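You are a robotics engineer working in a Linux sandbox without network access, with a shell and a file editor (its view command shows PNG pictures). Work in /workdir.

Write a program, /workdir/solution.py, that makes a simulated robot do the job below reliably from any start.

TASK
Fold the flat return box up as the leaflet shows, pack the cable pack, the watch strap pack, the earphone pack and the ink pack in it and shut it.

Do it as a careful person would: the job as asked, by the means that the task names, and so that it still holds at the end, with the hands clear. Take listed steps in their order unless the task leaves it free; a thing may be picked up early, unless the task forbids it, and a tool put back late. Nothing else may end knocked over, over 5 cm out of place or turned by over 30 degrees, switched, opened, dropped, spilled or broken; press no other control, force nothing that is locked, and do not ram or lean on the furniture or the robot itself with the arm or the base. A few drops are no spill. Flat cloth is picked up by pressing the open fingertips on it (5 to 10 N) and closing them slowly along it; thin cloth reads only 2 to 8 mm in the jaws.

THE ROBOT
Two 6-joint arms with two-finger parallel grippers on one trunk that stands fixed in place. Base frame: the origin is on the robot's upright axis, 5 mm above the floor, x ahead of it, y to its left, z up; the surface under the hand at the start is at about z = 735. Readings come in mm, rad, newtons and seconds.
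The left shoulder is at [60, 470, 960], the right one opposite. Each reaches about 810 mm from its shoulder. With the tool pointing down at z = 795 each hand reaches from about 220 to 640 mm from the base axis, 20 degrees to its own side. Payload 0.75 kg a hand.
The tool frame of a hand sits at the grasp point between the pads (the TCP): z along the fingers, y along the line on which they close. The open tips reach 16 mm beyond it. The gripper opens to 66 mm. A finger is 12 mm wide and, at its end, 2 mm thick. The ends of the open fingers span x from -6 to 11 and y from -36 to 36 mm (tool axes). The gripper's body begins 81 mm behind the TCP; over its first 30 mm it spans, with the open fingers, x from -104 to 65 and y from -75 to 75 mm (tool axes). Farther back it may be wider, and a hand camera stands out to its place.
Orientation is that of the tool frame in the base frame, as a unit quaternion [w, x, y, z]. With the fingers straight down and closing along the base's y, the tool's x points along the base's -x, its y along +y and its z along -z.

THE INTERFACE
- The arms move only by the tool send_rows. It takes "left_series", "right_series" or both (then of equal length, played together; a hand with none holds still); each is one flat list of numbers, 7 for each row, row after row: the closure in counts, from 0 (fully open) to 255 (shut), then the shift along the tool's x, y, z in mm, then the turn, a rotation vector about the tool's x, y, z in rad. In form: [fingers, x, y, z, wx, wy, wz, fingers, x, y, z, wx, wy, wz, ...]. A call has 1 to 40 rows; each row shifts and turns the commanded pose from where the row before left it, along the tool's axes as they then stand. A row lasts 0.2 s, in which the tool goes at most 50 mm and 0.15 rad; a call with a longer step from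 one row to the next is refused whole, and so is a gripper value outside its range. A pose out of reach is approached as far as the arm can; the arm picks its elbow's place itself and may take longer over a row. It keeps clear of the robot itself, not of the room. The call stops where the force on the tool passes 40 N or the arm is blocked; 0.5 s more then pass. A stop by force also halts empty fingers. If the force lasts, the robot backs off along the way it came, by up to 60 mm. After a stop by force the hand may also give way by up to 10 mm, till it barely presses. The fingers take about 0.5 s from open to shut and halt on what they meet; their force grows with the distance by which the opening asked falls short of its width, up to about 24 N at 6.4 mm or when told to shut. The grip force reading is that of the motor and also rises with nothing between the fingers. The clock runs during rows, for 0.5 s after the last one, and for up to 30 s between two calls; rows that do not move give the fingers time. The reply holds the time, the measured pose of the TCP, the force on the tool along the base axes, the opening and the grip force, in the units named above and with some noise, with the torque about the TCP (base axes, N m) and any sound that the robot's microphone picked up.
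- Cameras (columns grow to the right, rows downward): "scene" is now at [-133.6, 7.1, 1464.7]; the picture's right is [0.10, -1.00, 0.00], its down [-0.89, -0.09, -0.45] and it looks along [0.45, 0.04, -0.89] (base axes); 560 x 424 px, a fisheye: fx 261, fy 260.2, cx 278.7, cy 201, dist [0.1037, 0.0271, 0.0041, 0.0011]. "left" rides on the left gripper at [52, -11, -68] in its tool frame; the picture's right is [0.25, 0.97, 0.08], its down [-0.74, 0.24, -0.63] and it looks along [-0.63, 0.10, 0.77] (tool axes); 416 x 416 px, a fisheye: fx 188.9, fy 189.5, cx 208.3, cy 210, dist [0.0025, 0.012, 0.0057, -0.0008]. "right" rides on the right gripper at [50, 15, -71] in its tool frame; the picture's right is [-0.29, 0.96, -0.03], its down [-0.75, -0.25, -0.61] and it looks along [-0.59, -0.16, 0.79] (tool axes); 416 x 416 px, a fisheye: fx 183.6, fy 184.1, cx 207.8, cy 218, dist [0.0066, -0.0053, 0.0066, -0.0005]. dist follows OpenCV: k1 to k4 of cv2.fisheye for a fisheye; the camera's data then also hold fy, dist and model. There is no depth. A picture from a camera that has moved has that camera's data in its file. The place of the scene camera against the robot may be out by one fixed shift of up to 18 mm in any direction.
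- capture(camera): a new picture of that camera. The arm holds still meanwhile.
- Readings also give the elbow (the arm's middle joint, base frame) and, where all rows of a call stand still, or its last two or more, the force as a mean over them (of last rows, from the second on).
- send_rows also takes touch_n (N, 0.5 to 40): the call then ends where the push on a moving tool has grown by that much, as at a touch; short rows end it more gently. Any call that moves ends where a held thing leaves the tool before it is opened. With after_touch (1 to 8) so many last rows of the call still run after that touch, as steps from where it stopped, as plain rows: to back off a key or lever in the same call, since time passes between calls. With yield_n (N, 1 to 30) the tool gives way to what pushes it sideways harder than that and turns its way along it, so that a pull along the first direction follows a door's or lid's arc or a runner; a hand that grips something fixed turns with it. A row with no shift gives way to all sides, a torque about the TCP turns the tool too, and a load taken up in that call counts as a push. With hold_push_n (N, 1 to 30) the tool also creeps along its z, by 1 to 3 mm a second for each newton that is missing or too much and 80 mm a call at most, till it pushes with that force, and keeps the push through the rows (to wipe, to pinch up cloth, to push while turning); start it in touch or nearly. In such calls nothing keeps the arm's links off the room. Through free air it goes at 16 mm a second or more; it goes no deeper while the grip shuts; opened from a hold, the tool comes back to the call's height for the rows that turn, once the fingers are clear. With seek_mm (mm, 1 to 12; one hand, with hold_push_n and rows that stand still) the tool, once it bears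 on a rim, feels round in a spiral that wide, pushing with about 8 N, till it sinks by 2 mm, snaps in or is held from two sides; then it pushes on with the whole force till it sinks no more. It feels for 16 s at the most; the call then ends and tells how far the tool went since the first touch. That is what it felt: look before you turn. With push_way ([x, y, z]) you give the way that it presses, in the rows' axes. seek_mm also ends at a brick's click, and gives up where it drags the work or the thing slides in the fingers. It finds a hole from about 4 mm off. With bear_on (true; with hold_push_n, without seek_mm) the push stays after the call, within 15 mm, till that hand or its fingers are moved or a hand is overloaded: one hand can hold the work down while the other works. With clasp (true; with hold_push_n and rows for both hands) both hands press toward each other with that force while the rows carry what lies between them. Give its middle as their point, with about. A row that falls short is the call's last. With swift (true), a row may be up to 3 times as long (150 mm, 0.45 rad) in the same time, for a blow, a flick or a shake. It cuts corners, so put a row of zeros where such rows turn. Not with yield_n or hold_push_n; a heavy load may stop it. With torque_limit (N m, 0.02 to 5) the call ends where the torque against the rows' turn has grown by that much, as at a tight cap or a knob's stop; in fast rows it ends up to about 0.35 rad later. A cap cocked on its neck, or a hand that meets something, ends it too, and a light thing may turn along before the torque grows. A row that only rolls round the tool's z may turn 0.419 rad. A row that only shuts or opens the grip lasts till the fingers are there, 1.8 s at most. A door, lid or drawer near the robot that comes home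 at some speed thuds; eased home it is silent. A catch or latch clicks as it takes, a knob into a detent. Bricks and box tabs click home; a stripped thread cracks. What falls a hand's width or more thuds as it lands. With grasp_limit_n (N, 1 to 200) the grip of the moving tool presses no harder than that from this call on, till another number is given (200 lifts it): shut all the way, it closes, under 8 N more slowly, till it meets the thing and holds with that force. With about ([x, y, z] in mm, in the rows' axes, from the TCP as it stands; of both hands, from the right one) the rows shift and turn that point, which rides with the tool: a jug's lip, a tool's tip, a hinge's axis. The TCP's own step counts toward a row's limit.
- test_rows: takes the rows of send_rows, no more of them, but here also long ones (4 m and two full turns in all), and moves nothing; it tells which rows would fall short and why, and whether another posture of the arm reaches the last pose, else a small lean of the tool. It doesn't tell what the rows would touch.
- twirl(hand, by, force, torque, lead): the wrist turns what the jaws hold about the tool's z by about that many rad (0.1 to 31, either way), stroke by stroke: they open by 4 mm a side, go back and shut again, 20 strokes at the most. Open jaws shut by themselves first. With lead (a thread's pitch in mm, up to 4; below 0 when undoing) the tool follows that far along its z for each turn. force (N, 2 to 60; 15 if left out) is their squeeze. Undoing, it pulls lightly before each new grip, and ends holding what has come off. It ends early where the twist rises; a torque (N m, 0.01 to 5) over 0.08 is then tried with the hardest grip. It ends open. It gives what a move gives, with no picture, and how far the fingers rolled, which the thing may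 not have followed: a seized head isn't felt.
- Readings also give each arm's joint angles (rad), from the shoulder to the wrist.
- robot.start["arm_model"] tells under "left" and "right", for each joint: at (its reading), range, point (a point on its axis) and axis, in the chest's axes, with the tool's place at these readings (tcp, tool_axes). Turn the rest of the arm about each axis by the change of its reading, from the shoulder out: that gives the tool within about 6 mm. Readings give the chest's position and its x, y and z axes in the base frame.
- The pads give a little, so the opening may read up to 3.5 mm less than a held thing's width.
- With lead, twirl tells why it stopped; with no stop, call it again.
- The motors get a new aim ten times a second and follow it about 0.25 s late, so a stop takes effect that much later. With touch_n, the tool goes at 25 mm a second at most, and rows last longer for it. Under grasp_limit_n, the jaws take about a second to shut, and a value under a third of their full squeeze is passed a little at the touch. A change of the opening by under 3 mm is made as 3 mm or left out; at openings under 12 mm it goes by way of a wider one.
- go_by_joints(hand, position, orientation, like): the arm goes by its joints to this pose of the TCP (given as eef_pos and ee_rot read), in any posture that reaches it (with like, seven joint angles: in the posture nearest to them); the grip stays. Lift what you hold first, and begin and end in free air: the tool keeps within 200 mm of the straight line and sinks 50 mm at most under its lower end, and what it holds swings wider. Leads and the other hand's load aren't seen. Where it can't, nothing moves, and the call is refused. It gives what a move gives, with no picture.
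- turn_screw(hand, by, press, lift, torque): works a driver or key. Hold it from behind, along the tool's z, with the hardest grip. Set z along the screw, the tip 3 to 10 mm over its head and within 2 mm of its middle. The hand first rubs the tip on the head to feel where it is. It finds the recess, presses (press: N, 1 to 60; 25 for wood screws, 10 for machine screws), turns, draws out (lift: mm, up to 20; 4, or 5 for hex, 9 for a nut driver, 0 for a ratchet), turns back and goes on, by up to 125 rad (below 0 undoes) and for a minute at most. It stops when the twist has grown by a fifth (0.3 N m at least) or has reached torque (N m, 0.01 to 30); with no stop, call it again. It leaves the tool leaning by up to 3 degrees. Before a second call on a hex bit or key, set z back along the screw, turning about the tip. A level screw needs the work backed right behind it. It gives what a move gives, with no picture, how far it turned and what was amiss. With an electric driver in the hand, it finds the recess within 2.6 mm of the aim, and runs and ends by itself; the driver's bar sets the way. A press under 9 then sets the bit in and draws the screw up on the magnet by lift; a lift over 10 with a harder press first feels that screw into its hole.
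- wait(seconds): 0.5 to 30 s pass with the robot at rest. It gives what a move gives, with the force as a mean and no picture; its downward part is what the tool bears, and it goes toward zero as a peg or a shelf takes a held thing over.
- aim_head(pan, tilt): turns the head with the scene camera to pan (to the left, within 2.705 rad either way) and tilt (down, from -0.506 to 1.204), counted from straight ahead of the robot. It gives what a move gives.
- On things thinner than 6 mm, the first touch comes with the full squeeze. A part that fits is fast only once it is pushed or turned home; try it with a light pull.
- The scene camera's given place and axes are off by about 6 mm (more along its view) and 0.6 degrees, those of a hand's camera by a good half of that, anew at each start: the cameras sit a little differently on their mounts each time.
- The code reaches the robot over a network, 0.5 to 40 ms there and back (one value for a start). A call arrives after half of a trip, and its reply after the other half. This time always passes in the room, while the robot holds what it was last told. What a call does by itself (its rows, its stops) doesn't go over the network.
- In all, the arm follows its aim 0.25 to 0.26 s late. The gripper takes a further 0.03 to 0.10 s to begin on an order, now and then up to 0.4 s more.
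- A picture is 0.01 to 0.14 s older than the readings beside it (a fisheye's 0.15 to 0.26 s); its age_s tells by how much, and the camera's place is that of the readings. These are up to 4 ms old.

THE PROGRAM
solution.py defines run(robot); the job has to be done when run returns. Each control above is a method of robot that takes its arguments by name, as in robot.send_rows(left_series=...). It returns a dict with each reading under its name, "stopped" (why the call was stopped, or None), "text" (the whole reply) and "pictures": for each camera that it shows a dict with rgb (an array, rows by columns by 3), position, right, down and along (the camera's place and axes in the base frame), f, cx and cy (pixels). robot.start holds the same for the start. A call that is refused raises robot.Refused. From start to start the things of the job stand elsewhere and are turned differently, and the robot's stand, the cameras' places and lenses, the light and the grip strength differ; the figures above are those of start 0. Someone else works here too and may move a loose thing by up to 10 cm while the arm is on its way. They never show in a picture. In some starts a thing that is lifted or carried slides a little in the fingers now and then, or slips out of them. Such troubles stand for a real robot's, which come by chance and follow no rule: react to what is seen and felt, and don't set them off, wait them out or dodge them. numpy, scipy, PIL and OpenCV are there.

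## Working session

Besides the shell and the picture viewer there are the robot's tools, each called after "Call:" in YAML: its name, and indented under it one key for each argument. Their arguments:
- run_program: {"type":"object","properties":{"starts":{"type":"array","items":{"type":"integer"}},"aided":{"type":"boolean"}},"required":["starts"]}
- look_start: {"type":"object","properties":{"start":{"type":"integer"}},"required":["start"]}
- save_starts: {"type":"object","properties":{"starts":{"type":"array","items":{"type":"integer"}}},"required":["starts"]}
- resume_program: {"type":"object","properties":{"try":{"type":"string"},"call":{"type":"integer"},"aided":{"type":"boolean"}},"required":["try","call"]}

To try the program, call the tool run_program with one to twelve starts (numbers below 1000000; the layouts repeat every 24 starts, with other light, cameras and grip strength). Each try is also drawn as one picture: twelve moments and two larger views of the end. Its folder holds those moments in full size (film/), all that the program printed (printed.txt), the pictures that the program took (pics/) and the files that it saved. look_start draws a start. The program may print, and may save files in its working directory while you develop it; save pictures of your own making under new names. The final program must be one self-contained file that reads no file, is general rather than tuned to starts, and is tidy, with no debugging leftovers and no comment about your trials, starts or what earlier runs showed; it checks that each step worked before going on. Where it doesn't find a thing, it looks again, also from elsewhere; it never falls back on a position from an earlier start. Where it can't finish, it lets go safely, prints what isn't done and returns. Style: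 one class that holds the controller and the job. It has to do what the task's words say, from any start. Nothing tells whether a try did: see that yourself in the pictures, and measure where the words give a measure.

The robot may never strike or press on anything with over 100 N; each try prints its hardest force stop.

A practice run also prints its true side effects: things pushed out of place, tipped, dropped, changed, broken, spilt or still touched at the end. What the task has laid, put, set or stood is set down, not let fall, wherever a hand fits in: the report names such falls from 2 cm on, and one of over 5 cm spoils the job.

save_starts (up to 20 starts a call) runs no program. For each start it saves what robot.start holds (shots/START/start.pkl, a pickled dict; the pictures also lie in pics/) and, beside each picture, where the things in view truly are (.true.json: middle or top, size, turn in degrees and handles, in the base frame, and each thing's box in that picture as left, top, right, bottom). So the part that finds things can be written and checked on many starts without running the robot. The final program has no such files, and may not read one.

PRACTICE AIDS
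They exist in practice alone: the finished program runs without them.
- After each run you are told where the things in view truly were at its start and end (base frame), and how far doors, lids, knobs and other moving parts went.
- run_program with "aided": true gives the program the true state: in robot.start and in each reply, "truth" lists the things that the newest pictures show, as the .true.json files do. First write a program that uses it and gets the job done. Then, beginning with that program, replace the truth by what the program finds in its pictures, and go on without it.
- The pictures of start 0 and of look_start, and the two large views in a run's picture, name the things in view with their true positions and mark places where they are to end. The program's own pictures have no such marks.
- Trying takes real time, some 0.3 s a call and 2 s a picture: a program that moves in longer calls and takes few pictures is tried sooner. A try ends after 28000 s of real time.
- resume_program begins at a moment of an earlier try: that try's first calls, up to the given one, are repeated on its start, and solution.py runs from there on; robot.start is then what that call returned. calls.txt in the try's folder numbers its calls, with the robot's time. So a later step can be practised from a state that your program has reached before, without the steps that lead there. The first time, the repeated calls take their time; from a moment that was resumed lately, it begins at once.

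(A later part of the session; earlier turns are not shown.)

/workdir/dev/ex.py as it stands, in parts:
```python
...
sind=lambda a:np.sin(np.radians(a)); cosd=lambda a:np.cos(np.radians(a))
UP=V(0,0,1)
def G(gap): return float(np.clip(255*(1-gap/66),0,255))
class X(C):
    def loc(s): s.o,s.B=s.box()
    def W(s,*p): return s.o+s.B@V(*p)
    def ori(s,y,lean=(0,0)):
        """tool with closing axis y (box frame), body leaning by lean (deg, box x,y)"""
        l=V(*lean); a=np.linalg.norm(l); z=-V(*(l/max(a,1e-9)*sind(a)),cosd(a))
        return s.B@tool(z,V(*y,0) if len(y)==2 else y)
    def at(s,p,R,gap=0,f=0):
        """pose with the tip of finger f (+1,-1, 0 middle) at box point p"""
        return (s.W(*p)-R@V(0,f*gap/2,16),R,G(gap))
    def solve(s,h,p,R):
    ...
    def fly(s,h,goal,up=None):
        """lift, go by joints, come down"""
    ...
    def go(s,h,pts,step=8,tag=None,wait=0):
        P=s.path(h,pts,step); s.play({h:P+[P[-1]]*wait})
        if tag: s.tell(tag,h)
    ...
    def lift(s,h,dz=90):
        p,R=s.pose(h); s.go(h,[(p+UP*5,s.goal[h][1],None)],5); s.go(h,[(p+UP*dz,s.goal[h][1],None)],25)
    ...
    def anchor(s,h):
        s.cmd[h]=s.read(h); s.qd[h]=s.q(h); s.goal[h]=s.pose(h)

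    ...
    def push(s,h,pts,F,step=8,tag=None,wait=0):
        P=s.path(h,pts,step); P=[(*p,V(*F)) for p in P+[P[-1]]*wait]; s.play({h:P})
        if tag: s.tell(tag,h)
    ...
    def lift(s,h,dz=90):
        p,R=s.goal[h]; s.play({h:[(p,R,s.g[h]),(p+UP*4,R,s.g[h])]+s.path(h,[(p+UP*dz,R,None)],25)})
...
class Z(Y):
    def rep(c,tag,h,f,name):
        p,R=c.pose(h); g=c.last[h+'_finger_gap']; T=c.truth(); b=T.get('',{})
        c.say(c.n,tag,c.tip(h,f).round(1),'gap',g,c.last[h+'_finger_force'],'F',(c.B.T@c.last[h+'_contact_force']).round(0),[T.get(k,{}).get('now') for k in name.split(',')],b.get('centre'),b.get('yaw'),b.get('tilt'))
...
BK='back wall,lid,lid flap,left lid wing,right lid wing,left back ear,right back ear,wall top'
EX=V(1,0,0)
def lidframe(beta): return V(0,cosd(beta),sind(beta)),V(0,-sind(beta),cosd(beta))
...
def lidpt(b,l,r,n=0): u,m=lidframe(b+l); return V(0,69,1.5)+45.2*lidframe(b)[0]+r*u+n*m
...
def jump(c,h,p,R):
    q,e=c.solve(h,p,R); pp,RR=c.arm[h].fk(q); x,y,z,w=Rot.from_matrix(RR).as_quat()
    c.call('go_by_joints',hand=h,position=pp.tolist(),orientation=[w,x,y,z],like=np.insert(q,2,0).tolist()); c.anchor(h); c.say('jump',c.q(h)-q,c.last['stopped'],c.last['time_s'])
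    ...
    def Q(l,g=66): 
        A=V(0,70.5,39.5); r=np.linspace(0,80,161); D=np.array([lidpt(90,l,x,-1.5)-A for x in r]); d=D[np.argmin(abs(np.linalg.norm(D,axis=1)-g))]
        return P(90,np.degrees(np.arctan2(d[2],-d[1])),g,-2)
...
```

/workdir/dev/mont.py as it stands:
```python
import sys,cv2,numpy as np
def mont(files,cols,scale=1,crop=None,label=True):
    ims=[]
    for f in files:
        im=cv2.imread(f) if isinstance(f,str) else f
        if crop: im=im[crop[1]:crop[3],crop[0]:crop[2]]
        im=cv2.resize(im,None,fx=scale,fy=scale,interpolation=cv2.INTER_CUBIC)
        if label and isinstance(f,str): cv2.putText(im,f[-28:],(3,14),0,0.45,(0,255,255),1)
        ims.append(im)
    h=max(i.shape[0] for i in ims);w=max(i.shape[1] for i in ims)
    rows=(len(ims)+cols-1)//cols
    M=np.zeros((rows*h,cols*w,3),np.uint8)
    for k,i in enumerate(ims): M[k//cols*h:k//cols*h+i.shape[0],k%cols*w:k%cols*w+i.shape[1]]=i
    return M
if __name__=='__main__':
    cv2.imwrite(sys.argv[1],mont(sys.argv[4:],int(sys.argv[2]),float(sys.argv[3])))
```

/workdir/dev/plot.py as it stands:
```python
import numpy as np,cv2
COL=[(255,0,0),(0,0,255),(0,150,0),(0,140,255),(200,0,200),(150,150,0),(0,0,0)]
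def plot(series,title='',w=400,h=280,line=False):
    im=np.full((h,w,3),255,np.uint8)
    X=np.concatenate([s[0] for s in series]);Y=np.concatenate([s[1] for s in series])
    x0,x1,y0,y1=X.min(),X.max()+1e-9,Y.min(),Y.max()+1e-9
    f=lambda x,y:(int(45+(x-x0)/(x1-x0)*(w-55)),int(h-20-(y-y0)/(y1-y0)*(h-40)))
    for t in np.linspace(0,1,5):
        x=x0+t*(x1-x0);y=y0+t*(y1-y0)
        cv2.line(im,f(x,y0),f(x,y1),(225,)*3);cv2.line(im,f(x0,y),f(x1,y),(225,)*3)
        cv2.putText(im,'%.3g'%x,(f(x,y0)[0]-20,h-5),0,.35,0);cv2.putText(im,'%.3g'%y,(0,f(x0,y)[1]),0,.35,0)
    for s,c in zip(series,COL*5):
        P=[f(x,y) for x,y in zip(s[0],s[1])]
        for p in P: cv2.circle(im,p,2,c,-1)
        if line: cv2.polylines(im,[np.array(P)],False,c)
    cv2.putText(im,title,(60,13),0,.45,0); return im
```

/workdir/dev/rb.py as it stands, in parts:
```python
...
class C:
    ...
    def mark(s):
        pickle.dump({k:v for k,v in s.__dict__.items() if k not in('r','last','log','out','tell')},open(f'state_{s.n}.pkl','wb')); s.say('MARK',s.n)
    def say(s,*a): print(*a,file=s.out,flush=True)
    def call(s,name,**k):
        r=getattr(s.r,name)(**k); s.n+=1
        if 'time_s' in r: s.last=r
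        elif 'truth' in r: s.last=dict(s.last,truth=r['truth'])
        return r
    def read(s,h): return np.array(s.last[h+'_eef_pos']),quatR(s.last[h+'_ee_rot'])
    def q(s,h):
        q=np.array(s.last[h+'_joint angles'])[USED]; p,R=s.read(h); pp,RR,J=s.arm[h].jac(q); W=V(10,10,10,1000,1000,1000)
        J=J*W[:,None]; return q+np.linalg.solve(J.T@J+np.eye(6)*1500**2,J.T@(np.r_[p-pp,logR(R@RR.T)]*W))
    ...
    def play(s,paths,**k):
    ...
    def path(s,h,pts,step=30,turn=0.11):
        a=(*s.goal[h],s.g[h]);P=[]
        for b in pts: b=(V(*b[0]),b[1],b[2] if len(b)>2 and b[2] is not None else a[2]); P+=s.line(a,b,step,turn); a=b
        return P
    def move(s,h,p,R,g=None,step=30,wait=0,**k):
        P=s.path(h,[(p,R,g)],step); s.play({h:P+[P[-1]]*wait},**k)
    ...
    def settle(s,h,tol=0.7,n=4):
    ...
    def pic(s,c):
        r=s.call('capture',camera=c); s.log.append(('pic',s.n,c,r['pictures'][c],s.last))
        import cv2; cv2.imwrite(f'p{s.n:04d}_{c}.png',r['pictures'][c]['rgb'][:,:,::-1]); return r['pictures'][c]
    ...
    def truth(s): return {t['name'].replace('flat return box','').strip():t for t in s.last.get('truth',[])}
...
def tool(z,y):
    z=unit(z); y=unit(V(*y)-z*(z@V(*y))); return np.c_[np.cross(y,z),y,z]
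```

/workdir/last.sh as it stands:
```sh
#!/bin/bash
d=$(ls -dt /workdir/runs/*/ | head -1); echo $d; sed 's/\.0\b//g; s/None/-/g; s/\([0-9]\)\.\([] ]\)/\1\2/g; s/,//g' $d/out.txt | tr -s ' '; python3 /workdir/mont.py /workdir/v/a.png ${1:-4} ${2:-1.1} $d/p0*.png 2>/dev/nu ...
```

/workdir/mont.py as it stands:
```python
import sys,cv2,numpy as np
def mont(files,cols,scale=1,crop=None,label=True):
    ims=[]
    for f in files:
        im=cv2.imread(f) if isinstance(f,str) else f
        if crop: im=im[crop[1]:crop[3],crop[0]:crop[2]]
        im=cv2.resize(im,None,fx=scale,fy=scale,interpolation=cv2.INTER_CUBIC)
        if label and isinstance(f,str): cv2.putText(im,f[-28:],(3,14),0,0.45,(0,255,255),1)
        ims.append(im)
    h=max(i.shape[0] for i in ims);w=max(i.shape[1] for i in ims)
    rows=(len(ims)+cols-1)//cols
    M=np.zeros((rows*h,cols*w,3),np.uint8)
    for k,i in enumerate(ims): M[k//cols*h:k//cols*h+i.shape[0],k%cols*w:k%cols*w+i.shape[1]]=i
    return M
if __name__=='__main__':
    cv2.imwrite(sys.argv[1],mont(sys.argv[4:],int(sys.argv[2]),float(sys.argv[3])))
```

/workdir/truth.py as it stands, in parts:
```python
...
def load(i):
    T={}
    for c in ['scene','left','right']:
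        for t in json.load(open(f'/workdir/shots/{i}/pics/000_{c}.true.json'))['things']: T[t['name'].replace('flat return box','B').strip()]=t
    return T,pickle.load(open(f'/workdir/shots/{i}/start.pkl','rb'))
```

View /workdir/runs/073_start4/film.png

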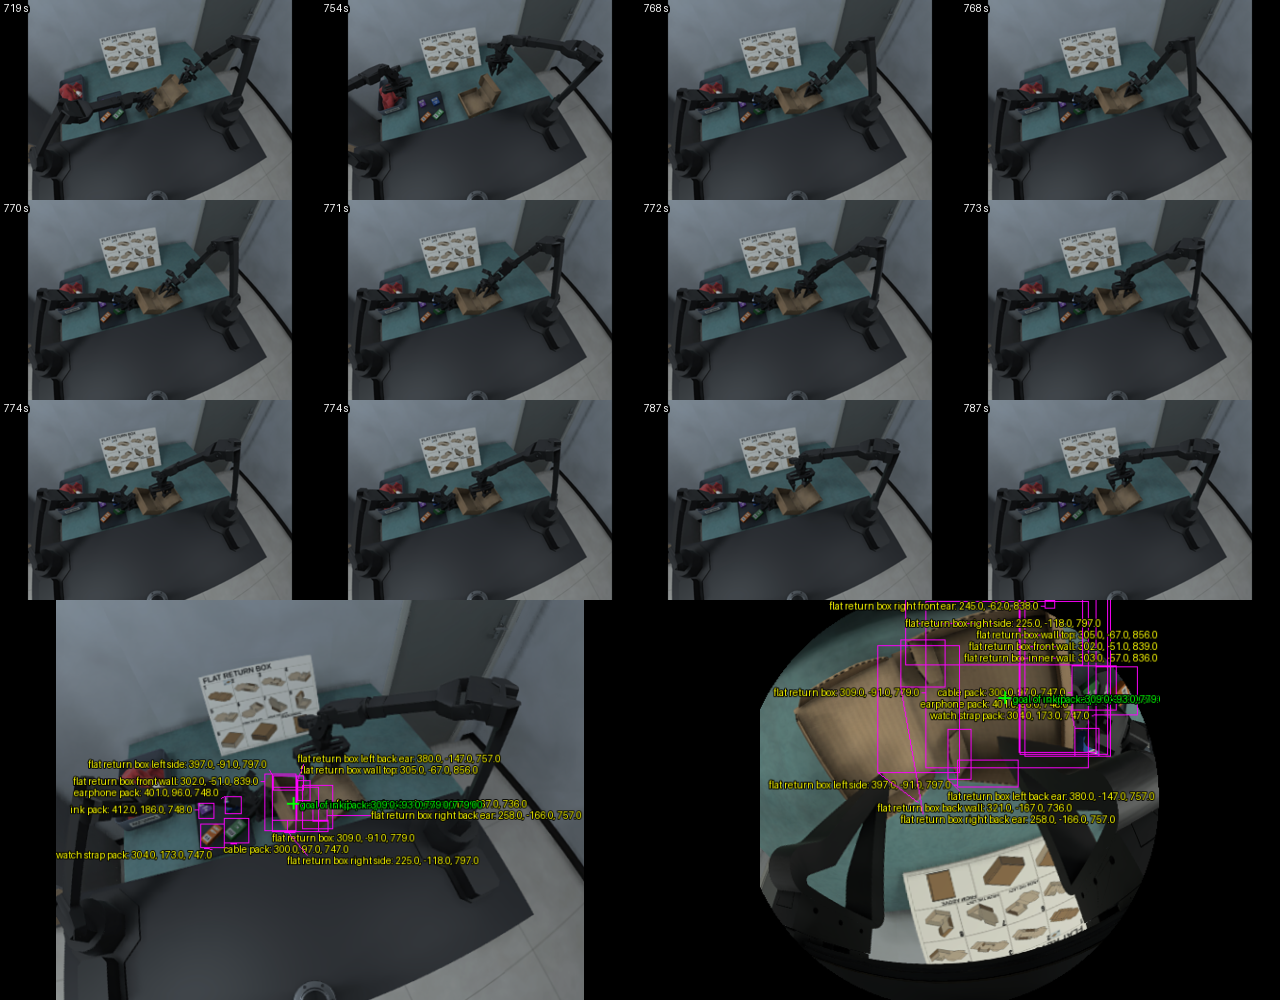

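```bash
cd /workdir; cat >> dev/ex.py <<'E'
def shut(c,h,b0=42,l0=33):
    f=np.sign(tool(-UP,EX)[1,0])*-1
    def P(b,l,r,t,n=0): R=c.ori((f,0),(0,t)); p,R,g=c.at(lidpt(b,l,r,-1.5-n),R); return p-R[:,0]*0,R,G(50)
    c.say(c.solve(h,*P(b0,l0,45,50,40)[:2]),c.solve(h,*P(90,90,50,15)[:2]))
    c.fly(h,P(b0,l0,60,55,60),220); c.settle(h,1.5,1)
    for A in([P(b0,l0,40,55,8),P(65,l0,38,50,5)],[P(90,l0,38,45,5)],[P(90,45,40,40,4)],[P(90,58,42,32,2)],[P(90,70,44,25,1)],[P(90,80,46,20)],[P(90,91,48,15)]):
        c.go(h,A,6); c.pic('scene'); c.rep('',h,0,BK); c.mark()
    for F in(8,16): c.push(h,[A[-1]],-UP*F,wait=1); c.rep(F,h,0,BK)
    c.call('wait',seconds=8); c.mark(); c.lift(h,120); c.pic('scene'); c.rep('off',h,0,BK)
E
cat > solution.py <<'E'
import sys; sys.path.insert(0,'/workdir/dev')
from ex import *
def run(robot):
    c=Z(robot,state=('073_start4',375)); h='right'; L='left'; c.tell=lambda *a:0; c.pic('scene'); c.loc()
    shut(c,h)
E
```

```text
(no output)
```

Call:
resume_program:
  try: "073_start4"
  call: 375
  aided: true

```text
start 4: the program ran to its end; ended at 787 s after 21 calls; force stops 0; side effects: flat box front is still touched; picture: runs/074_start4/film.png
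truly, at the start (base frame, mm): flat return box middle [315.0, -120.0, 736.0], turned -89.0 degrees; cable pack middle [302.0, 94.0, 747.0], turned -144.0 degrees; flat return box inside top [317.0, -120.0, 737.0], turned -89.0 degrees; watch strap pack middle [304.0, 173.0, 747.0], turned -143.0 degrees; earphone pack middle [401.0, 96.0, 748.0], turned 105.0 degrees; ink pack middle [413.0, 186.0, 748.0], turned 105.0 degrees; flat return box back wall middle [407.0, -119.0, 736.0], turned to -0.0 degrees (shut 90.0, open 0.0); flat return box right side middle [317.0, -229.0, 736.0], turned to 0.0 degrees (shut 90.0, open 0.0); flat return box front wall middle [223.0, -121.0, 736.0], turned to -0.0 degrees (shut 90.0, open 0.0); flat return box left side middle [314.0, -11.0, 736.0], turned to 0.0 degrees (shut 90.0, open 0.0); flat return box wall top middle [198.0, -122.0, 736.0], turned to -0.0 degrees (shut 90.0, open 0.0); flat return box right back ear middle [408.0, -227.0, 736.0], turned to 0.0 degrees (shut 90.0, open 0.0); flat return box right front ear middle [223.0, -230.0, 736.0], turned to -0.0 degrees (shut 90.0, open 0.0); flat return box left back ear middle [405.0, -10.0, 736.0], turned to 0.0 degrees (shut 90.0, open 0.0); flat return box inner wall middle [172.0, -122.0, 736.0], turned to 0.0 degrees (shut 90.0, open 0.0); flat return box left front ear middle [219.0, -12.0, 736.0], turned to -0.0 degrees (shut 90.0, open 0.0)
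truly, at the end (base frame, mm): flat return box middle [316.0, -139.0, 736.0], turned -171.0 degrees; cable pack middle [300.0, 96.0, 747.0], turned -147.0 degrees; flat return box inside top [316.0, -140.0, 737.0], turned -171.0 degrees; watch strap pack middle [304.0, 173.0, 747.0], turned -143.0 degrees; earphone pack middle [401.0, 96.0, 748.0], turned 105.0 degrees; ink pack middle [412.0, 186.0, 748.0], turned 105.0 degrees; flat return box front wall middle [305.0, -70.0, 759.0], turned to 89.5 degrees (shut 90.0, open 0.0); flat return box wall top middle [305.0, -73.0, 782.0], turned to 76.7 degrees (shut 90.0, open 0.0); flat return box inner wall middle [306.0, -77.0, 760.0], turned to 102.2 degrees (shut 90.0, open 0.0); flat return box lid flap middle [322.0, -179.0, 883.0], turned to 103.4 degrees (shut 90.0, open 0.0); flat return box lid middle [327.0, -214.0, 832.0], turned to 56.1 degrees (shut 90.0, open 0.0); flat return box left side middle [401.0, -125.0, 759.0], turned to 89.5 degrees (shut 90.0, open 0.0); flat return box left lid wing middle [407.0, -185.0, 830.0], turned to 87.6 degrees (shut 90.0, open 0.0); flat return box right lid wing middle [243.0, -211.0, 830.0], turned to 87.6 degrees (shut 90.0, open 0.0); flat return box right side middle [230.0, -152.0, 759.0], turned to 89.5 degrees (shut 90.0, open 0.0); flat return box left back ear middle [386.0, -195.0, 759.0], turned to 88.1 degrees (shut 90.0, open 0.0)
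truly, parts that move: flat return box back wall turns from 90 (shut) to 0 (open) degrees: -0 at the start, -0 to 90.6 on the way, 90.5 at the end; flat return box right side turns from 90 (shut) to 0 (open) degrees: 0 at the start, 0 to 89.5 on the way, 89.5 at the end; flat return box front wall turns from 90 (shut) to 0 (open) degrees: -0 at the start, -0 to 89.6 on the way, 89.5 at the end; flat return box left side turns from 90 (shut) to 0 (open) degrees: 0 at the start, 0 to 89.5 on the way, 89.5 at the end; flat return box wall top turns from 90 (shut) to 0 (open) degrees: -0 at the start, -0 to 76.7 on the way, 76.7 at the end; flat return box right back ear turns from 90 (shut) to 0 (open) degrees: 0 at the start, 0 to 90.1 on the way, 90 at the end; flat return box right front ear turns from 90 (shut) to 0 (open) degrees: -0 at the start, -0 to 89.6 on the way, 89.6 at the end; flat return box left back ear turns from 90 (shut) to 0 (open) degrees: 0 at the start, 0 to 90.1 on the way, 88.1 at the end
```

```bash
cd /workdir; ./last.sh 3 0.9
```

```text
/workdir/runs/074_start4/
(array([0.05 0.43 2.25 1.11 1.02 0.5 ]) np.float64(0.011149869054643729)) (array([0.75 0.4 2 0.36 0.65 1.82]) np.float64(0.003647996311070985))
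379 [-1.8 90.7 81.3] gap 49.8 0.1 F [ 1 0 -3] [59.3 37.5 104 86.2 86.3 89.8 - 76.7] [317 -138 736] -171 0
MARK 379
381 [-0.8 56.8 81.1] gap 49.8 0.1 F [ 0 1 -3] [77.9 44.4 103.9 86.2 - 89.8 90 76.7] [316 -138 736] -172 0
MARK 381
383 [ 0.2 47.8 78.3] gap 49.8 0.5 F [ 1 2 -2] [83.4 46.3 103.8 86.2 - 89.8 90 76.7] [315 -138 736] -172 0
MARK 383
385 [-0.3 36.1 72 ] gap 49.8 0.1 F [2 1 1] [89 53.5 103.7 86.2 - 89.8 90 76.7] [315 -138 736] -172 0
MARK 385
387 [-0.6 29.9 62.8] gap 49.8 0 F [3 1 4] [90.5 65.7 103.6 86.6 - 90 90 76.7] [315 -138 736] -172 0
MARK 387
389 [-0.7 27.1 55.3] gap 49.8 0 F [3 2 4] [90.6 77.7 103.5 87 - 90.1 90.1 76.7] [315 -138 736] -172 0
MARK 389
391 [-1.2 25.6 47.8] gap 49.8 0 F [4 5 6] [90.6 89.3 103.4 87.4 - 89.9 89.9 76.7] [316 -138 736] -172 0
MARK 391
392 8 [-1.1 25.7 45.1] gap 49.8 0 F [1 2 9] [90.5 92.9 103.3 87.6 - 90 90 76.7] [316 -138 736] -172 0
393 16 [-1.2 25.9 45 ] gap 49.8 0 F [-1 0 15] [90.5 93 103.4 87.6 - 90 90 76.7] [316 -138 736] -172 0
MARK 394
396 off [ 1.9 22.7 162.6] gap 49.8 0 F [ 0 1 -3] [- 56.1 103.4 87.6 87.6 - - 76.7] [316 -139 736] -171 0
```

```bash
cd /workdir; tail -22 runs/074_start4/calls.txt | cut -c1-140; grep -c heard runs/074_start4/calls.txt; ls runs/074_start4/film; python3 mont.py v/a.png 2 1.1 runs/074_start4/film/09* runs/074_start4/film/11* runs/074_start4/p0391* runs/074_start4/p0396*
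```

```text
375 758.4 s send_rows
376 758.4 s capture
377 764.0 s send_rows
378 768.0 s send_rows
379 768.0 s capture
380 769.9 s send_rows
381 769.9 s capture
382 770.9 s send_rows
383 770.9 s capture
384 772.0 s send_rows
385 772.0 s capture
386 773.0 s send_rows
387 773.0 s capture
388 773.9 s send_rows
389 773.9 s capture
390 774.9 s send_rows
391 774.9 s capture
392 775.8 s send_rows
393 776.7 s send_rows
394 785.2 s wait
395 787.1 s send_rows
396 787.1 s capture
0
00_754s.png
01_758s.png
02_768s.png
03_770s.png
04_771s.png
05_772s.png
06_772s.png
07_773s.png
08_774s.png
09_775s.png
10_787s.png
11_787s.png
```

View /workdir/v/a.png

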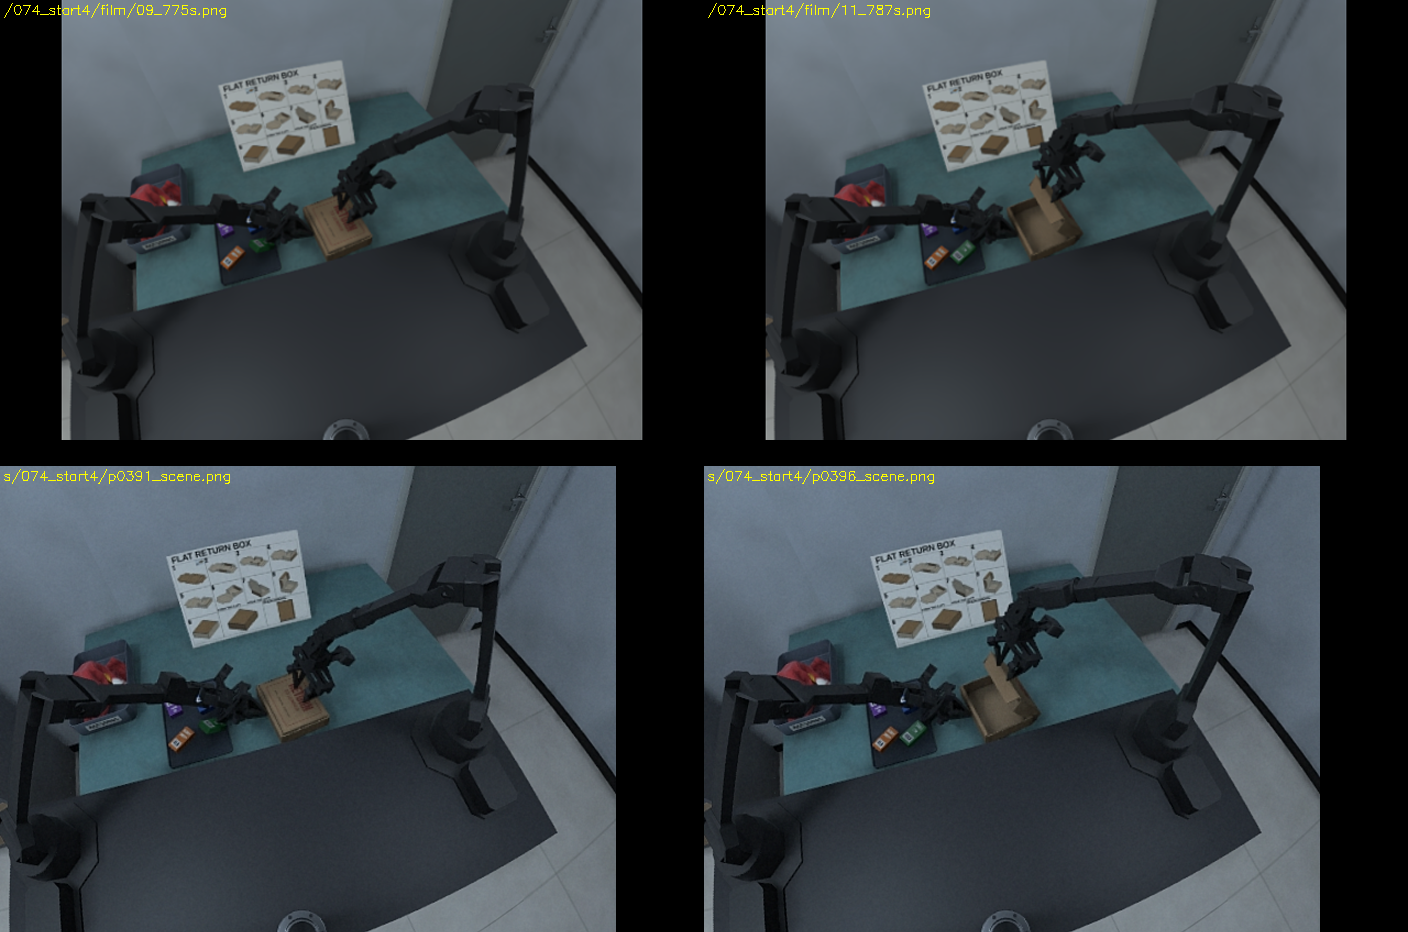

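```bash
cd /workdir; cat runs/070_start4/solution.py; cat >> dev/ex.py <<'E'
def flappt(b,l,e,r,n=0): u,m=lidframe(b+l+e); return lidpt(b,l,127.8)+r*u+n*m
def shut(c,h,b0=39,L='left'):
    f=np.sign(tool(-UP,EX)[1,0])*-1
    def P(b,l,r,t,n=0): R=c.ori((f,0),(0,t)); p,R,g=c.at(lidpt(b,l,r,-1.5-n),R); return p-R[:,0]*0,R,G(50)
    c.say(c.solve(h,*P(b0,0,140,55,25)[:2]),c.solve(h,*P(90,90,50,15)[:2]))
    c.fly(h,P(b0,0,135,55,25),220); c.settle(h,1.5,1)
    for A in([P(b0,0,108,55,14),P(60,0,98,55,7)],[P(75,0,70,55,6)],[P(85,5,45,52,5)],[P(90,33,38,45,5)],[P(90,45,40,40,4),P(90,58,42,32,2)],[P(90,72,44,25,1)]):
        c.go(h,A,6); c.pic('scene'); c.rep('',h,0,BK)
    c.mark()
def tuck(c,h,L='left'):
    f=np.sign(tool(-UP,EX)[1,0])*-1
    def P(b,l,r,t,n=0): R=c.ori((f,0),(0,t)); p,R,g=c.at(lidpt(b,l,r,-1.5-n),R); return p-R[:,0]*0,R,G(50)
    RL=c.goal[L][1]; Q=lambda l,e,r,n=2:c.at(flappt(90,l,e,r,-1.5-n),RL)
    c.go(L,[c.at((0,-100,42),RL),c.at((0,-100,85),RL),Q(68,70,24,10)]); c.settle(L,1.5,1); c.rep('at',L,0,BK)
    for e in(80,90,103): c.go(L,[Q(68,e,24)],4); c.pic('scene'); c.rep(e,L,0,BK)
    c.mark()
    for l,r in((74,22),(80,18)): c.play({h:c.path(h,[P(90,l+2,46,22)],2),L:c.path(L,[Q(l,101,r)],4)}); c.pic('scene'); c.rep(l,L,0,BK)
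    c.go(L,[c.at((0,-90,58),RL)]); c.rep('out',L,0,BK)
    c.go(h,[P(90,91,48,15)],4); c.rep('91',h,0,BK)
    for F in(8,): c.push(h,[P(90,91,48,15)],-UP*F,wait=1); c.rep(F,h,0,BK)
    c.call('wait',seconds=8); c.mark(); c.lift(h,120); c.pic('scene'); c.rep('off',h,0,BK); c.call('wait',seconds=30); c.pic('scene'); c.rep('off',h,0,BK)
E
cat > solution.py <<'E'
import sys; sys.path.insert(0,'/workdir/dev')
from ex import *
def run(robot):
    c=Z(robot,state=('065_start4',349)); h='right'; L='left'; c.tell=lambda *a:0; c.lead[L]*=0; c.anchor(L); c.F[L]*=0
    p,R=c.read(L); d=R.T@V(0,0,30); c.call('send_rows',left_series=[255,*d,0,0,0]*4); c.anchor(L); c.pic('scene'); c.loc()
    l=V(-20,-52); R=min((c.ori(l,l),c.ori(-l,l)),key=lambda R:R[0,0]); c.say(c.solve(L,*c.at((0,-73,38),R)[:2]))
    p=c.at((0,-85,38),R)[0]; jump(c,L,p+UP*60,R); c.go(L,[c.at((0,-85,38),R),c.at((0,-72,38),R)]); c.say(c.q(L)); c.mark()
    shut(c,h); tuck(c,h)
E
```

```text
import sys; sys.path.insert(0,'/workdir/dev')
from ex import *
def run(robot):
    c=Z(robot,state=('065_start4',349)); h='right'; L='left'; c.tell=lambda *a:0; c.pic('scene'); c.loc()
    c.lead[L]*=0; c.F[L]*=0; jump(c,L,V(300,20,900),DOWN); c.hold(L,(0,0),33,18)
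    flap2(c,h,39)
    R=c.goal[L][1]; l=c.toward(L,(0,-72),22); R=min((c.ori(l,l),c.ori(-l,l)),key=lambda R:abs(c.solve(L,*c.at((0,-72,35),R)[:2])[0][5]))
    c.fly(L,c.at((0,-85,35),R)); c.go(L,[c.at((0,-73,35),R)]); c.mark()
    shut(c,h)
```

Call:
resume_program:
  try: "065_start4"
  call: 349
  aided: true

```text
start 4: the program crashed; ended at 715 s after 15 calls; force stops 0; side effects: flat box front is still touched; flat box back is still touched; flat box lid is still touched; picture: runs/075_start4/film.png
truly, at the start (base frame, mm): flat return box middle [315.0, -120.0, 736.0], turned -89.0 degrees; cable pack middle [302.0, 94.0, 747.0], turned -144.0 degrees; flat return box inside top [317.0, -120.0, 737.0], turned -89.0 degrees; watch strap pack middle [304.0, 173.0, 747.0], turned -143.0 degrees; earphone pack middle [401.0, 96.0, 748.0], turned 105.0 degrees; ink pack middle [413.0, 186.0, 748.0], turned 105.0 degrees; flat return box back wall middle [407.0, -119.0, 736.0], turned to -0.0 degrees (shut 90.0, open 0.0); flat return box right side middle [317.0, -229.0, 736.0], turned to 0.0 degrees (shut 90.0, open 0.0); flat return box front wall middle [223.0, -121.0, 736.0], turned to -0.0 degrees (shut 90.0, open 0.0); flat return box left side middle [314.0, -11.0, 736.0], turned to 0.0 degrees (shut 90.0, open 0.0); flat return box wall top middle [198.0, -122.0, 736.0], turned to -0.0 degrees (shut 90.0, open 0.0); flat return box right back ear middle [408.0, -227.0, 736.0], turned to 0.0 degrees (shut 90.0, open 0.0); flat return box right front ear middle [223.0, -230.0, 736.0], turned to -0.0 degrees (shut 90.0, open 0.0); flat return box left back ear middle [405.0, -10.0, 736.0], turned to 0.0 degrees (shut 90.0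, open 0.0); flat return box inner wall middle [172.0, -122.0, 736.0], turned to 0.0 degrees (shut 90.0, open 0.0); flat return box left front ear middle [219.0, -12.0, 736.0], turned to -0.0 degrees (shut 90.0, open 0.0)
truly, at the end (base frame, mm): flat return box middle [330.0, -140.0, 752.0], turned -176.0 degrees; cable pack middle [302.0, 94.0, 747.0], turned -144.0 degrees; flat return box inside top [330.0, -141.0, 754.0], turned -176.0 degrees; watch strap pack middle [304.0, 173.0, 747.0], turned -143.0 degrees; earphone pack middle [401.0, 96.0, 748.0], turned 105.0 degrees; ink pack middle [413.0, 186.0, 748.0], turned 105.0 degrees; flat return box wall top middle [324.0, -66.0, 781.0], turned to 76.6 degrees (shut 90.0, open 0.0); flat return box front wall middle [325.0, -68.0, 758.0], turned to 90.6 degrees (shut 90.0, open 0.0); flat return box inner wall middle [325.0, -74.0, 761.0], turned to 102.2 degrees (shut 90.0, open 0.0); flat return box back wall middle [335.0, -201.0, 790.0], turned to 91.6 degrees (shut 90.0, open 0.0); flat return box left back ear middle [397.0, -183.0, 787.0], turned to 114.9 degrees (shut 90.0, open 0.0); flat return box lid middle [333.0, -177.0, 873.0], turned to 1.2 degrees (shut 90.0, open 0.0); flat return box right front ear middle [266.0, -76.0, 759.0], turned to 90.8 degrees (shut 90.0, open 0.0); flat return box right back ear middle [270.0, -193.0, 787.0], turned to 114.9 degrees (shut 90.0, open 0.0); flat return box left lid wing middle [414.0, -154.0, 871.0], turned to 89.5 degrees (shut 90.0, open 0.0); flat return box left side middle [416.0, -128.0, 774.0], turned to 88.5 degrees (shut 90.0, open 0.0)
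truly, parts that move: flat return box back wall turns from 90 (shut) to 0 (open) degrees: -0 at the start, -0 to 91.6 on the way, 91.6 at the end; flat return box right side turns from 90 (shut) to 0 (open) degrees: 0 at the start, 0 to 88.8 on the way, 88.8 at the end; flat return box front wall turns from 90 (shut) to 0 (open) degrees: -0 at the start, -0 to 90.6 on the way, 90.6 at the end; flat return box left side turns from 90 (shut) to 0 (open) degrees: 0 at the start, 0 to 88.8 on the way, 88.5 at the end; flat return box wall top turns from 90 (shut) to 0 (open) degrees: -0 at the start, -0 to 76.7 on the way, 76.6 at the end; flat return box right back ear turns from 90 (shut) to 0 (open) degrees: 0 at the start, 0 to 114.9 on the way, 114.9 at the end; flat return box right front ear turns from 90 (shut) to 0 (open) degrees: -0 at the start, -0 to 90.8 on the way, 90.8 at the end; flat return box left back ear turns from 90 (shut) to 0 (open) degrees: 0 at the start, 0 to 114.9 on the way, 114.9 at the end
Traceback (most recent call last):
  File "solution.py", line 8, in run
    shut(c,h); tuck(c,h)
    ~~~~^^^^^
  File "/workdir/dev/ex.py", line 387, in shut
    c.go(h,A,6); c.pic('scene'); c.rep('',h,0,BK)
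    ~~~~^^^^^^^
  File "/workdir/dev/ex.py", line 34, in go
    P=s.path(h,pts,step); s.play({h:P+[P[-1]]*wait})
                          ~~~~~~^^^^^^^^^^^^^^^^^^^^
  File "/workdir/dev/rb.py", line 54, in play
    for h in paths: assert np.linalg.norm(s.err(h))<30,(h,s.err(h),s.q(h),s.qd[h])
                           ^^^^^^^^^^^^^^^^^^^^^^^^^^^
AssertionError: ('right', array([ 22.88, -27.73,   0.  ]), array([0.48, 0.32, 2.14, 0.89, 0.66, 1.18]), array([0.56, 0.33, 2.13, 0.91, 0.68, 1.18]))
```

```bash
cd /workdir; ./last.sh 5 0.6
```

```text
/workdir/runs/075_start4/
(array([ 0.9 0.84 1.57 1.57 0.68 -0.59]) np.float64(0.015920917673536542))
jump [ 0 0.01 0.01 -0.01 -0.01 -0 ] - 694.5
[ 0.9 0.84 1.55 1.57 0.69 -0.58]
MARK 353
(array([-0.21 0.42 2.16 0.93 1.26 0.51]) np.float64(0.009336086529609506)) (array([0.74 0.41 1.98 0.36 0.66 1.82]) np.float64(0.003609348009141921))
357 [ -0.3 149.4 121.9] gap 49.8 0.1 F [-3 2 -3] [- 1.3 69.6 89.5 90.8 - - 76.7] [323 -147 744] -172 6
359 [ 1 106.6 109.7] gap 49.8 0 F [0 1 1] [56.3 1.6 - 89.5 90.8 - 89 76.7] [325 -152 756] -171 17
361 [-1.3 83.2 90.7] gap 49.8 0.2 F [2 2 2] [68.4 1.2 - 89.5 - 88.8 89 76.7] [324 -153 762] -172 22
363 [-10 66.5 82.5] gap 49.8 0 F [2 9 2] [90.6 1.2 - 89.5 - 90.5 90.5 76.6] [324 -148 758] -174 19
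```

```bash
cd /workdir; cat truth.py; python3 - <<'E'
from truth import *
import json,numpy as np
for i in range(24):
    T=load(i)
    if i==0: print(type(T), [k for k in (T if isinstance(T,dict) else T[-1])])
E
ls shots/0 shots/0/pics; cat t8.py | head -40
```

```text
import json,pickle,numpy as np
def load(i):
    T={}
    for c in ['scene','left','right']:
        for t in json.load(open(f'/workdir/shots/{i}/pics/000_{c}.true.json'))['things']: T[t['name'].replace('flat return box','B').strip()]=t
    return T,pickle.load(open(f'/workdir/shots/{i}/start.pkl','rb'))
<class 'tuple'> ['stopped', 'text', 'time_s', 'left_eef_pos', 'left_ee_rot', 'left_contact_force', 'left_wrist_torque', 'left_finger_gap', 'left_finger_force', 'left_joint angles', 'left_elbow', 'right_eef_pos', 'right_ee_rot', 'right_contact_force', 'right_wrist_torque', 'right_finger_gap', 'right_finger_force', 'right_joint angles', 'right_elbow', 'chest position', 'chest axes', 'head pan, tilt', 'pictures', 'arm_model']
shots/0:
pics
start.pkl

shots/0/pics:
000_left.json
000_left.png
000_left.true.json
000_right.json
000_right.png
000_right.true.json
000_scene.json
000_scene.png
000_scene.true.json
import sys; sys.path.insert(0,'dev')
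from rb import *
from plot import plot; from mont import mont; import cv2
arm,L=pickle.load(open(sys.argv[1]+'/log.pkl','rb'))
D=[];h='right'
for l in L:
    if l[0]!='move' or l[5]['stopped']: continue
    a=arm[h]; r=l[5]; q=np.array(r[h+'_joint angles'])[USED]; qc,e=a.ik(*l[3][h],q)
    J=a.jac(q)[2]; tau=-J.T@np.r_[np.array(r.get(h+'_mean force',r[h+'_contact_force']))/1000,-np.array(r[h+'_wrist_torque'])]
    D.append(np.r_[qc-q,tau,grav(a,q)])
D=np.array(D);I=[];n=len(D)//2
for j in range(6):
    for d in(D[:n],D[n:]):
        A=np.c_[d[:,j],np.ones(len(d))]; x=np.linalg.lstsq(A,d[:,6+j],rcond=None)[0]; print(j,x,'res',(d[:,6+j]-A@x).std().round(3),'grav',d[:,12+j].mean().round(2),'free',d[-18:,6+j].min().round(2),d[-18:,6+j].max().round(2))
    I.append(plot([(D[:n,j],D[:n,6+j]),(D[n:,j],D[n:,6+j])],str(j)))
cv2.imwrite('v/a.png',mont(I,3))
```

```bash
cd /workdir; python3 - <<'E'
from truth import *
import json,numpy as np
for i in range(24):
    T,S=load(i)
    if i==0: print(T['cable pack'], list(T))
    P=[T[k]['centre'] for k in T if k.endswith('pack')]
    b=T['B']
    print(i,'B',[int(x) for x in b['centre'][:2]],int(b['yaw']),' '.join('(%d,%d|%d)'%(p[0],p[1],np.hypot(p[0]-60,p[1]-470)) for p in P))
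E
python3 mont.py v/a.png 4 0.85 $(for i in 0 1 2 3 5 6 7 8 9 10 11 20; do echo shots/$i/pics/000_scene.png; done)
```

```text
{'name': 'cable pack', 'centre': [410.0, 170.0, 748.0], 'size': [33.0, 61.0, 18.0], 'yaw': -80.0, 'tilt': 0, 'foot_top_z': [739.0, 757.0], 'box': [333, 110, 358, 148]} ['B', 'cable pack', 'B inside', 'watch strap pack', 'earphone pack', 'ink pack', 'B left side', 'B back wall', 'B left back ear', 'B front wall', 'B left front ear', 'B wall top', 'B right side', 'B inner wall', 'goods tray', 'B right back ear']
0 B [328, -184] -73 (410,170|460) (404,101|504) (311,173|388) (325,89|464)
1 B [343, -191] -106 (370,57|516) (375,141|455) (481,36|604) (484,135|540)
2 B [451, -268] -133 (393,-22|594) (329,12|531) (486,44|602) (422,102|516)
3 B [336, -150] 178 (326,67|482) (352,150|433) (420,80|530) (449,161|496)
4 B [315, -120] -89 (302,94|447) (304,173|384) (401,96|506) (413,186|453)
5 B [483, -253] 172 (495,126|554) (526,53|625) (380,94|493) (424,44|560)
6 B [459, -269] -112 (463,124|531) (453,68|562) (364,31|533) (367,121|464)
7 B [479, -287] 165 (437,9|595) (438,94|533) (544,22|659) (533,102|599)
8 B [325, -179] -75 (337,156|418) (358,96|478) (456,135|518) (393,200|428)
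9 B [369, -105] -104 (306,94|449) (308,174|386) (417,98|515) (388,170|444)
10 B [336, -281] -57 (353,91|479) (392,7|569) (290,37|490) (322,-28|562)
11 B [479, -306] 177 (332,94|464) (416,81|527) (422,-19|608) (342,-33|576)
12 B [344, -212] 178 (387,178|438) (409,99|509) (281,157|383) (289,90|443)
13 B [371, -246] -159 (409,113|499) (423,23|575) (312,121|430) (324,24|518)
14 B [364, -229] -98 (422,74|536) (429,170|475) (325,81|470) (356,170|421)
15 B [514, -287] 164 (388,28|550) (411,-47|624) (528,-51|700) (496,40|612)
16 B [325, -155] -66 (446,210|465) (439,134|506) (327,240|352) (314,148|410)
17 B [422, -370] -152 (475,38|599) (485,-63|681) (393,16|563) (394,-73|637)
18 B [415, -359] -138 (310,56|483) (291,-25|546) (404,-61|632) (414,27|567)
19 B [441, -174] -164 (355,133|447) (432,147|492) (451,266|441) (371,285|361)
20 B [358, -400] -163 (387,53|529) (454,55|572) (350,-51|596) (420,-100|674)
21 B [418, -274] 161 (472,74|571) (464,-9|626) (342,79|482) (369,12|552)
22 B [407, -302] -66 (433,28|578) (437,-52|643) (305,40|494) (308,-36|563)
23 B [487, -244] -121 (463,113|538) (491,43|606) (346,125|448) (347,35|521)
```

View /workdir/v/a.png

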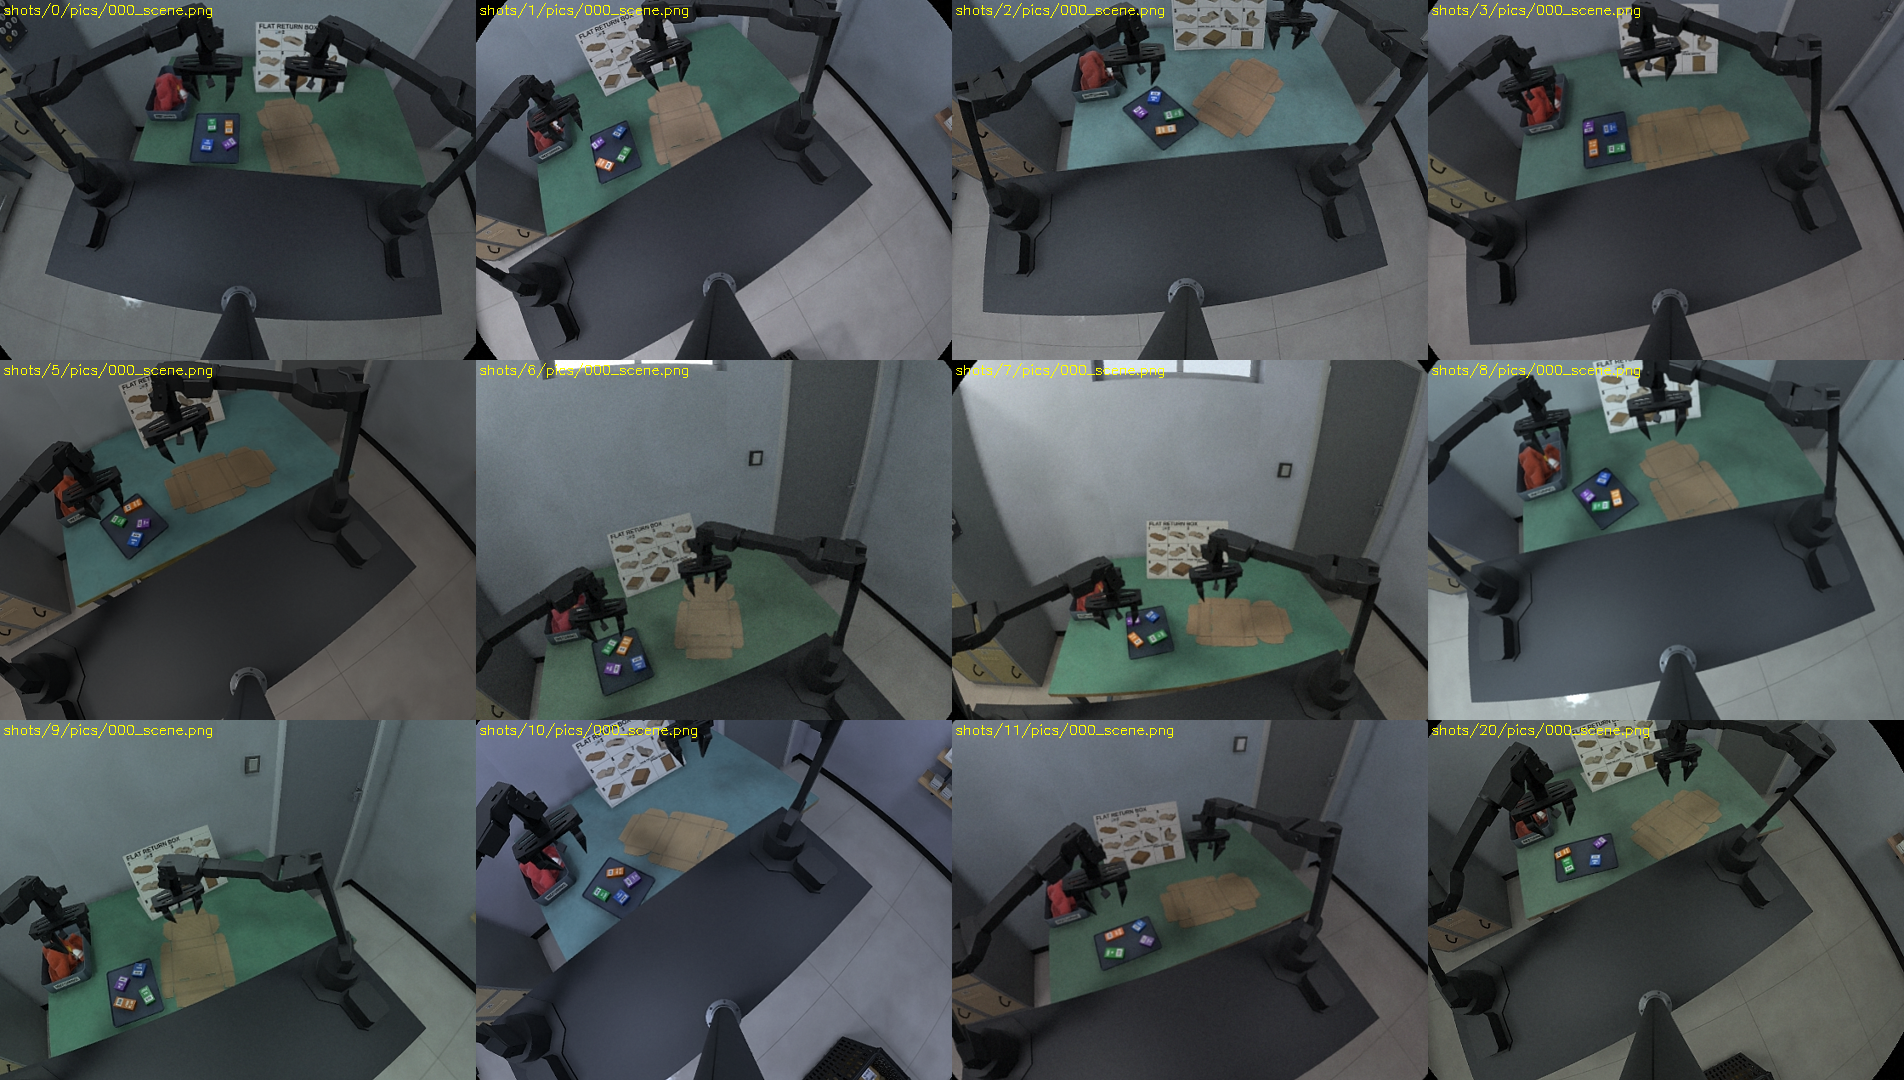

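```bash
cd /workdir; cat >> dev/ex.py <<'E'
def vert(c,h,p,a):
    return min((tool(-UP,(cosd(a+k),sind(a+k),0)) for k in(0,180)),key=lambda R:abs(c.solve(h,p,R)[0][5]))
def shift(c,h,name,xy,a,floor):
    c.pic(h); T=c.truth()
    if name not in T: c.pic('scene'); T=c.truth()
    t=T[name]; w=min(t['size'][:2]); yaw=t['yaw']+(0 if t['size'][0]<t['size'][1] else 90)
    p=V(*t['centre'][:2],t['foot_top_z'][0]+6+16); R=vert(c,h,p,yaw)
    c.fly(h,(p+UP*20,R,G(w+18)),110); c.settle(h,1.5,1); c.go(h,[(p,R,None)]); c.move(h,p,R,255,wait=2,grasp_limit_n=8); c.say(name,h,w,c.last[h+'_finger_gap'],c.last[h+'_finger_force'])
    p=V(*xy,floor+6+16); R=vert(c,h,p,a); c.fly(h,(p+UP*8,R,255),110); c.settle(h,1.5,1); c.go(h,[(p,R,None)],3); c.move(h,p,R,G(w+4),wait=2,grasp_limit_n=200); c.lift(h,110)
def packs(c):
    for name,xy in(('cable pack',(-36,30)),('watch strap pack',(36,32)),('earphone pack',(31,-15)),('ink pack',(-31,-17))):
        shift(c,'left',name,(290,-12),0,c.o[2]); c.fly('left',(V(330,160,880),c.goal['left'][1],0))
        p=c.W(*xy,3); shift(c,'right',name,p[:2],np.degrees(np.arctan2(c.B[1,1],c.B[0,1])),p[2]); c.pic('right'); c.loc(); c.say(c.B.T@(c.truth()[name]['centre']-c.o),c.o)
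E
cat > solution.py <<'E'
import sys; sys.path.insert(0,'/workdir/dev')
from ex import *
def run(robot):
    c=Z(robot,state=('075_start4',353)); h='right'; L='left'; c.tell=lambda *a:0
    R=c.goal[L][1]; c.go(L,[c.at((0,-85,38),R),c.at((0,-85,100),R)],20); jump(c,L,V(330,160,880),DOWN)
    packs(c); c.mark()
    p=c.at((0,-85,38),R)[0]; jump(c,L,p+UP*60,R); c.go(L,[c.at((0,-85,38),R),c.at((0,-72,38),R)]); c.say(c.q(L)); c.mark()
    shut(c,h); tuck(c,h)
E
```

```text
(no output)
```

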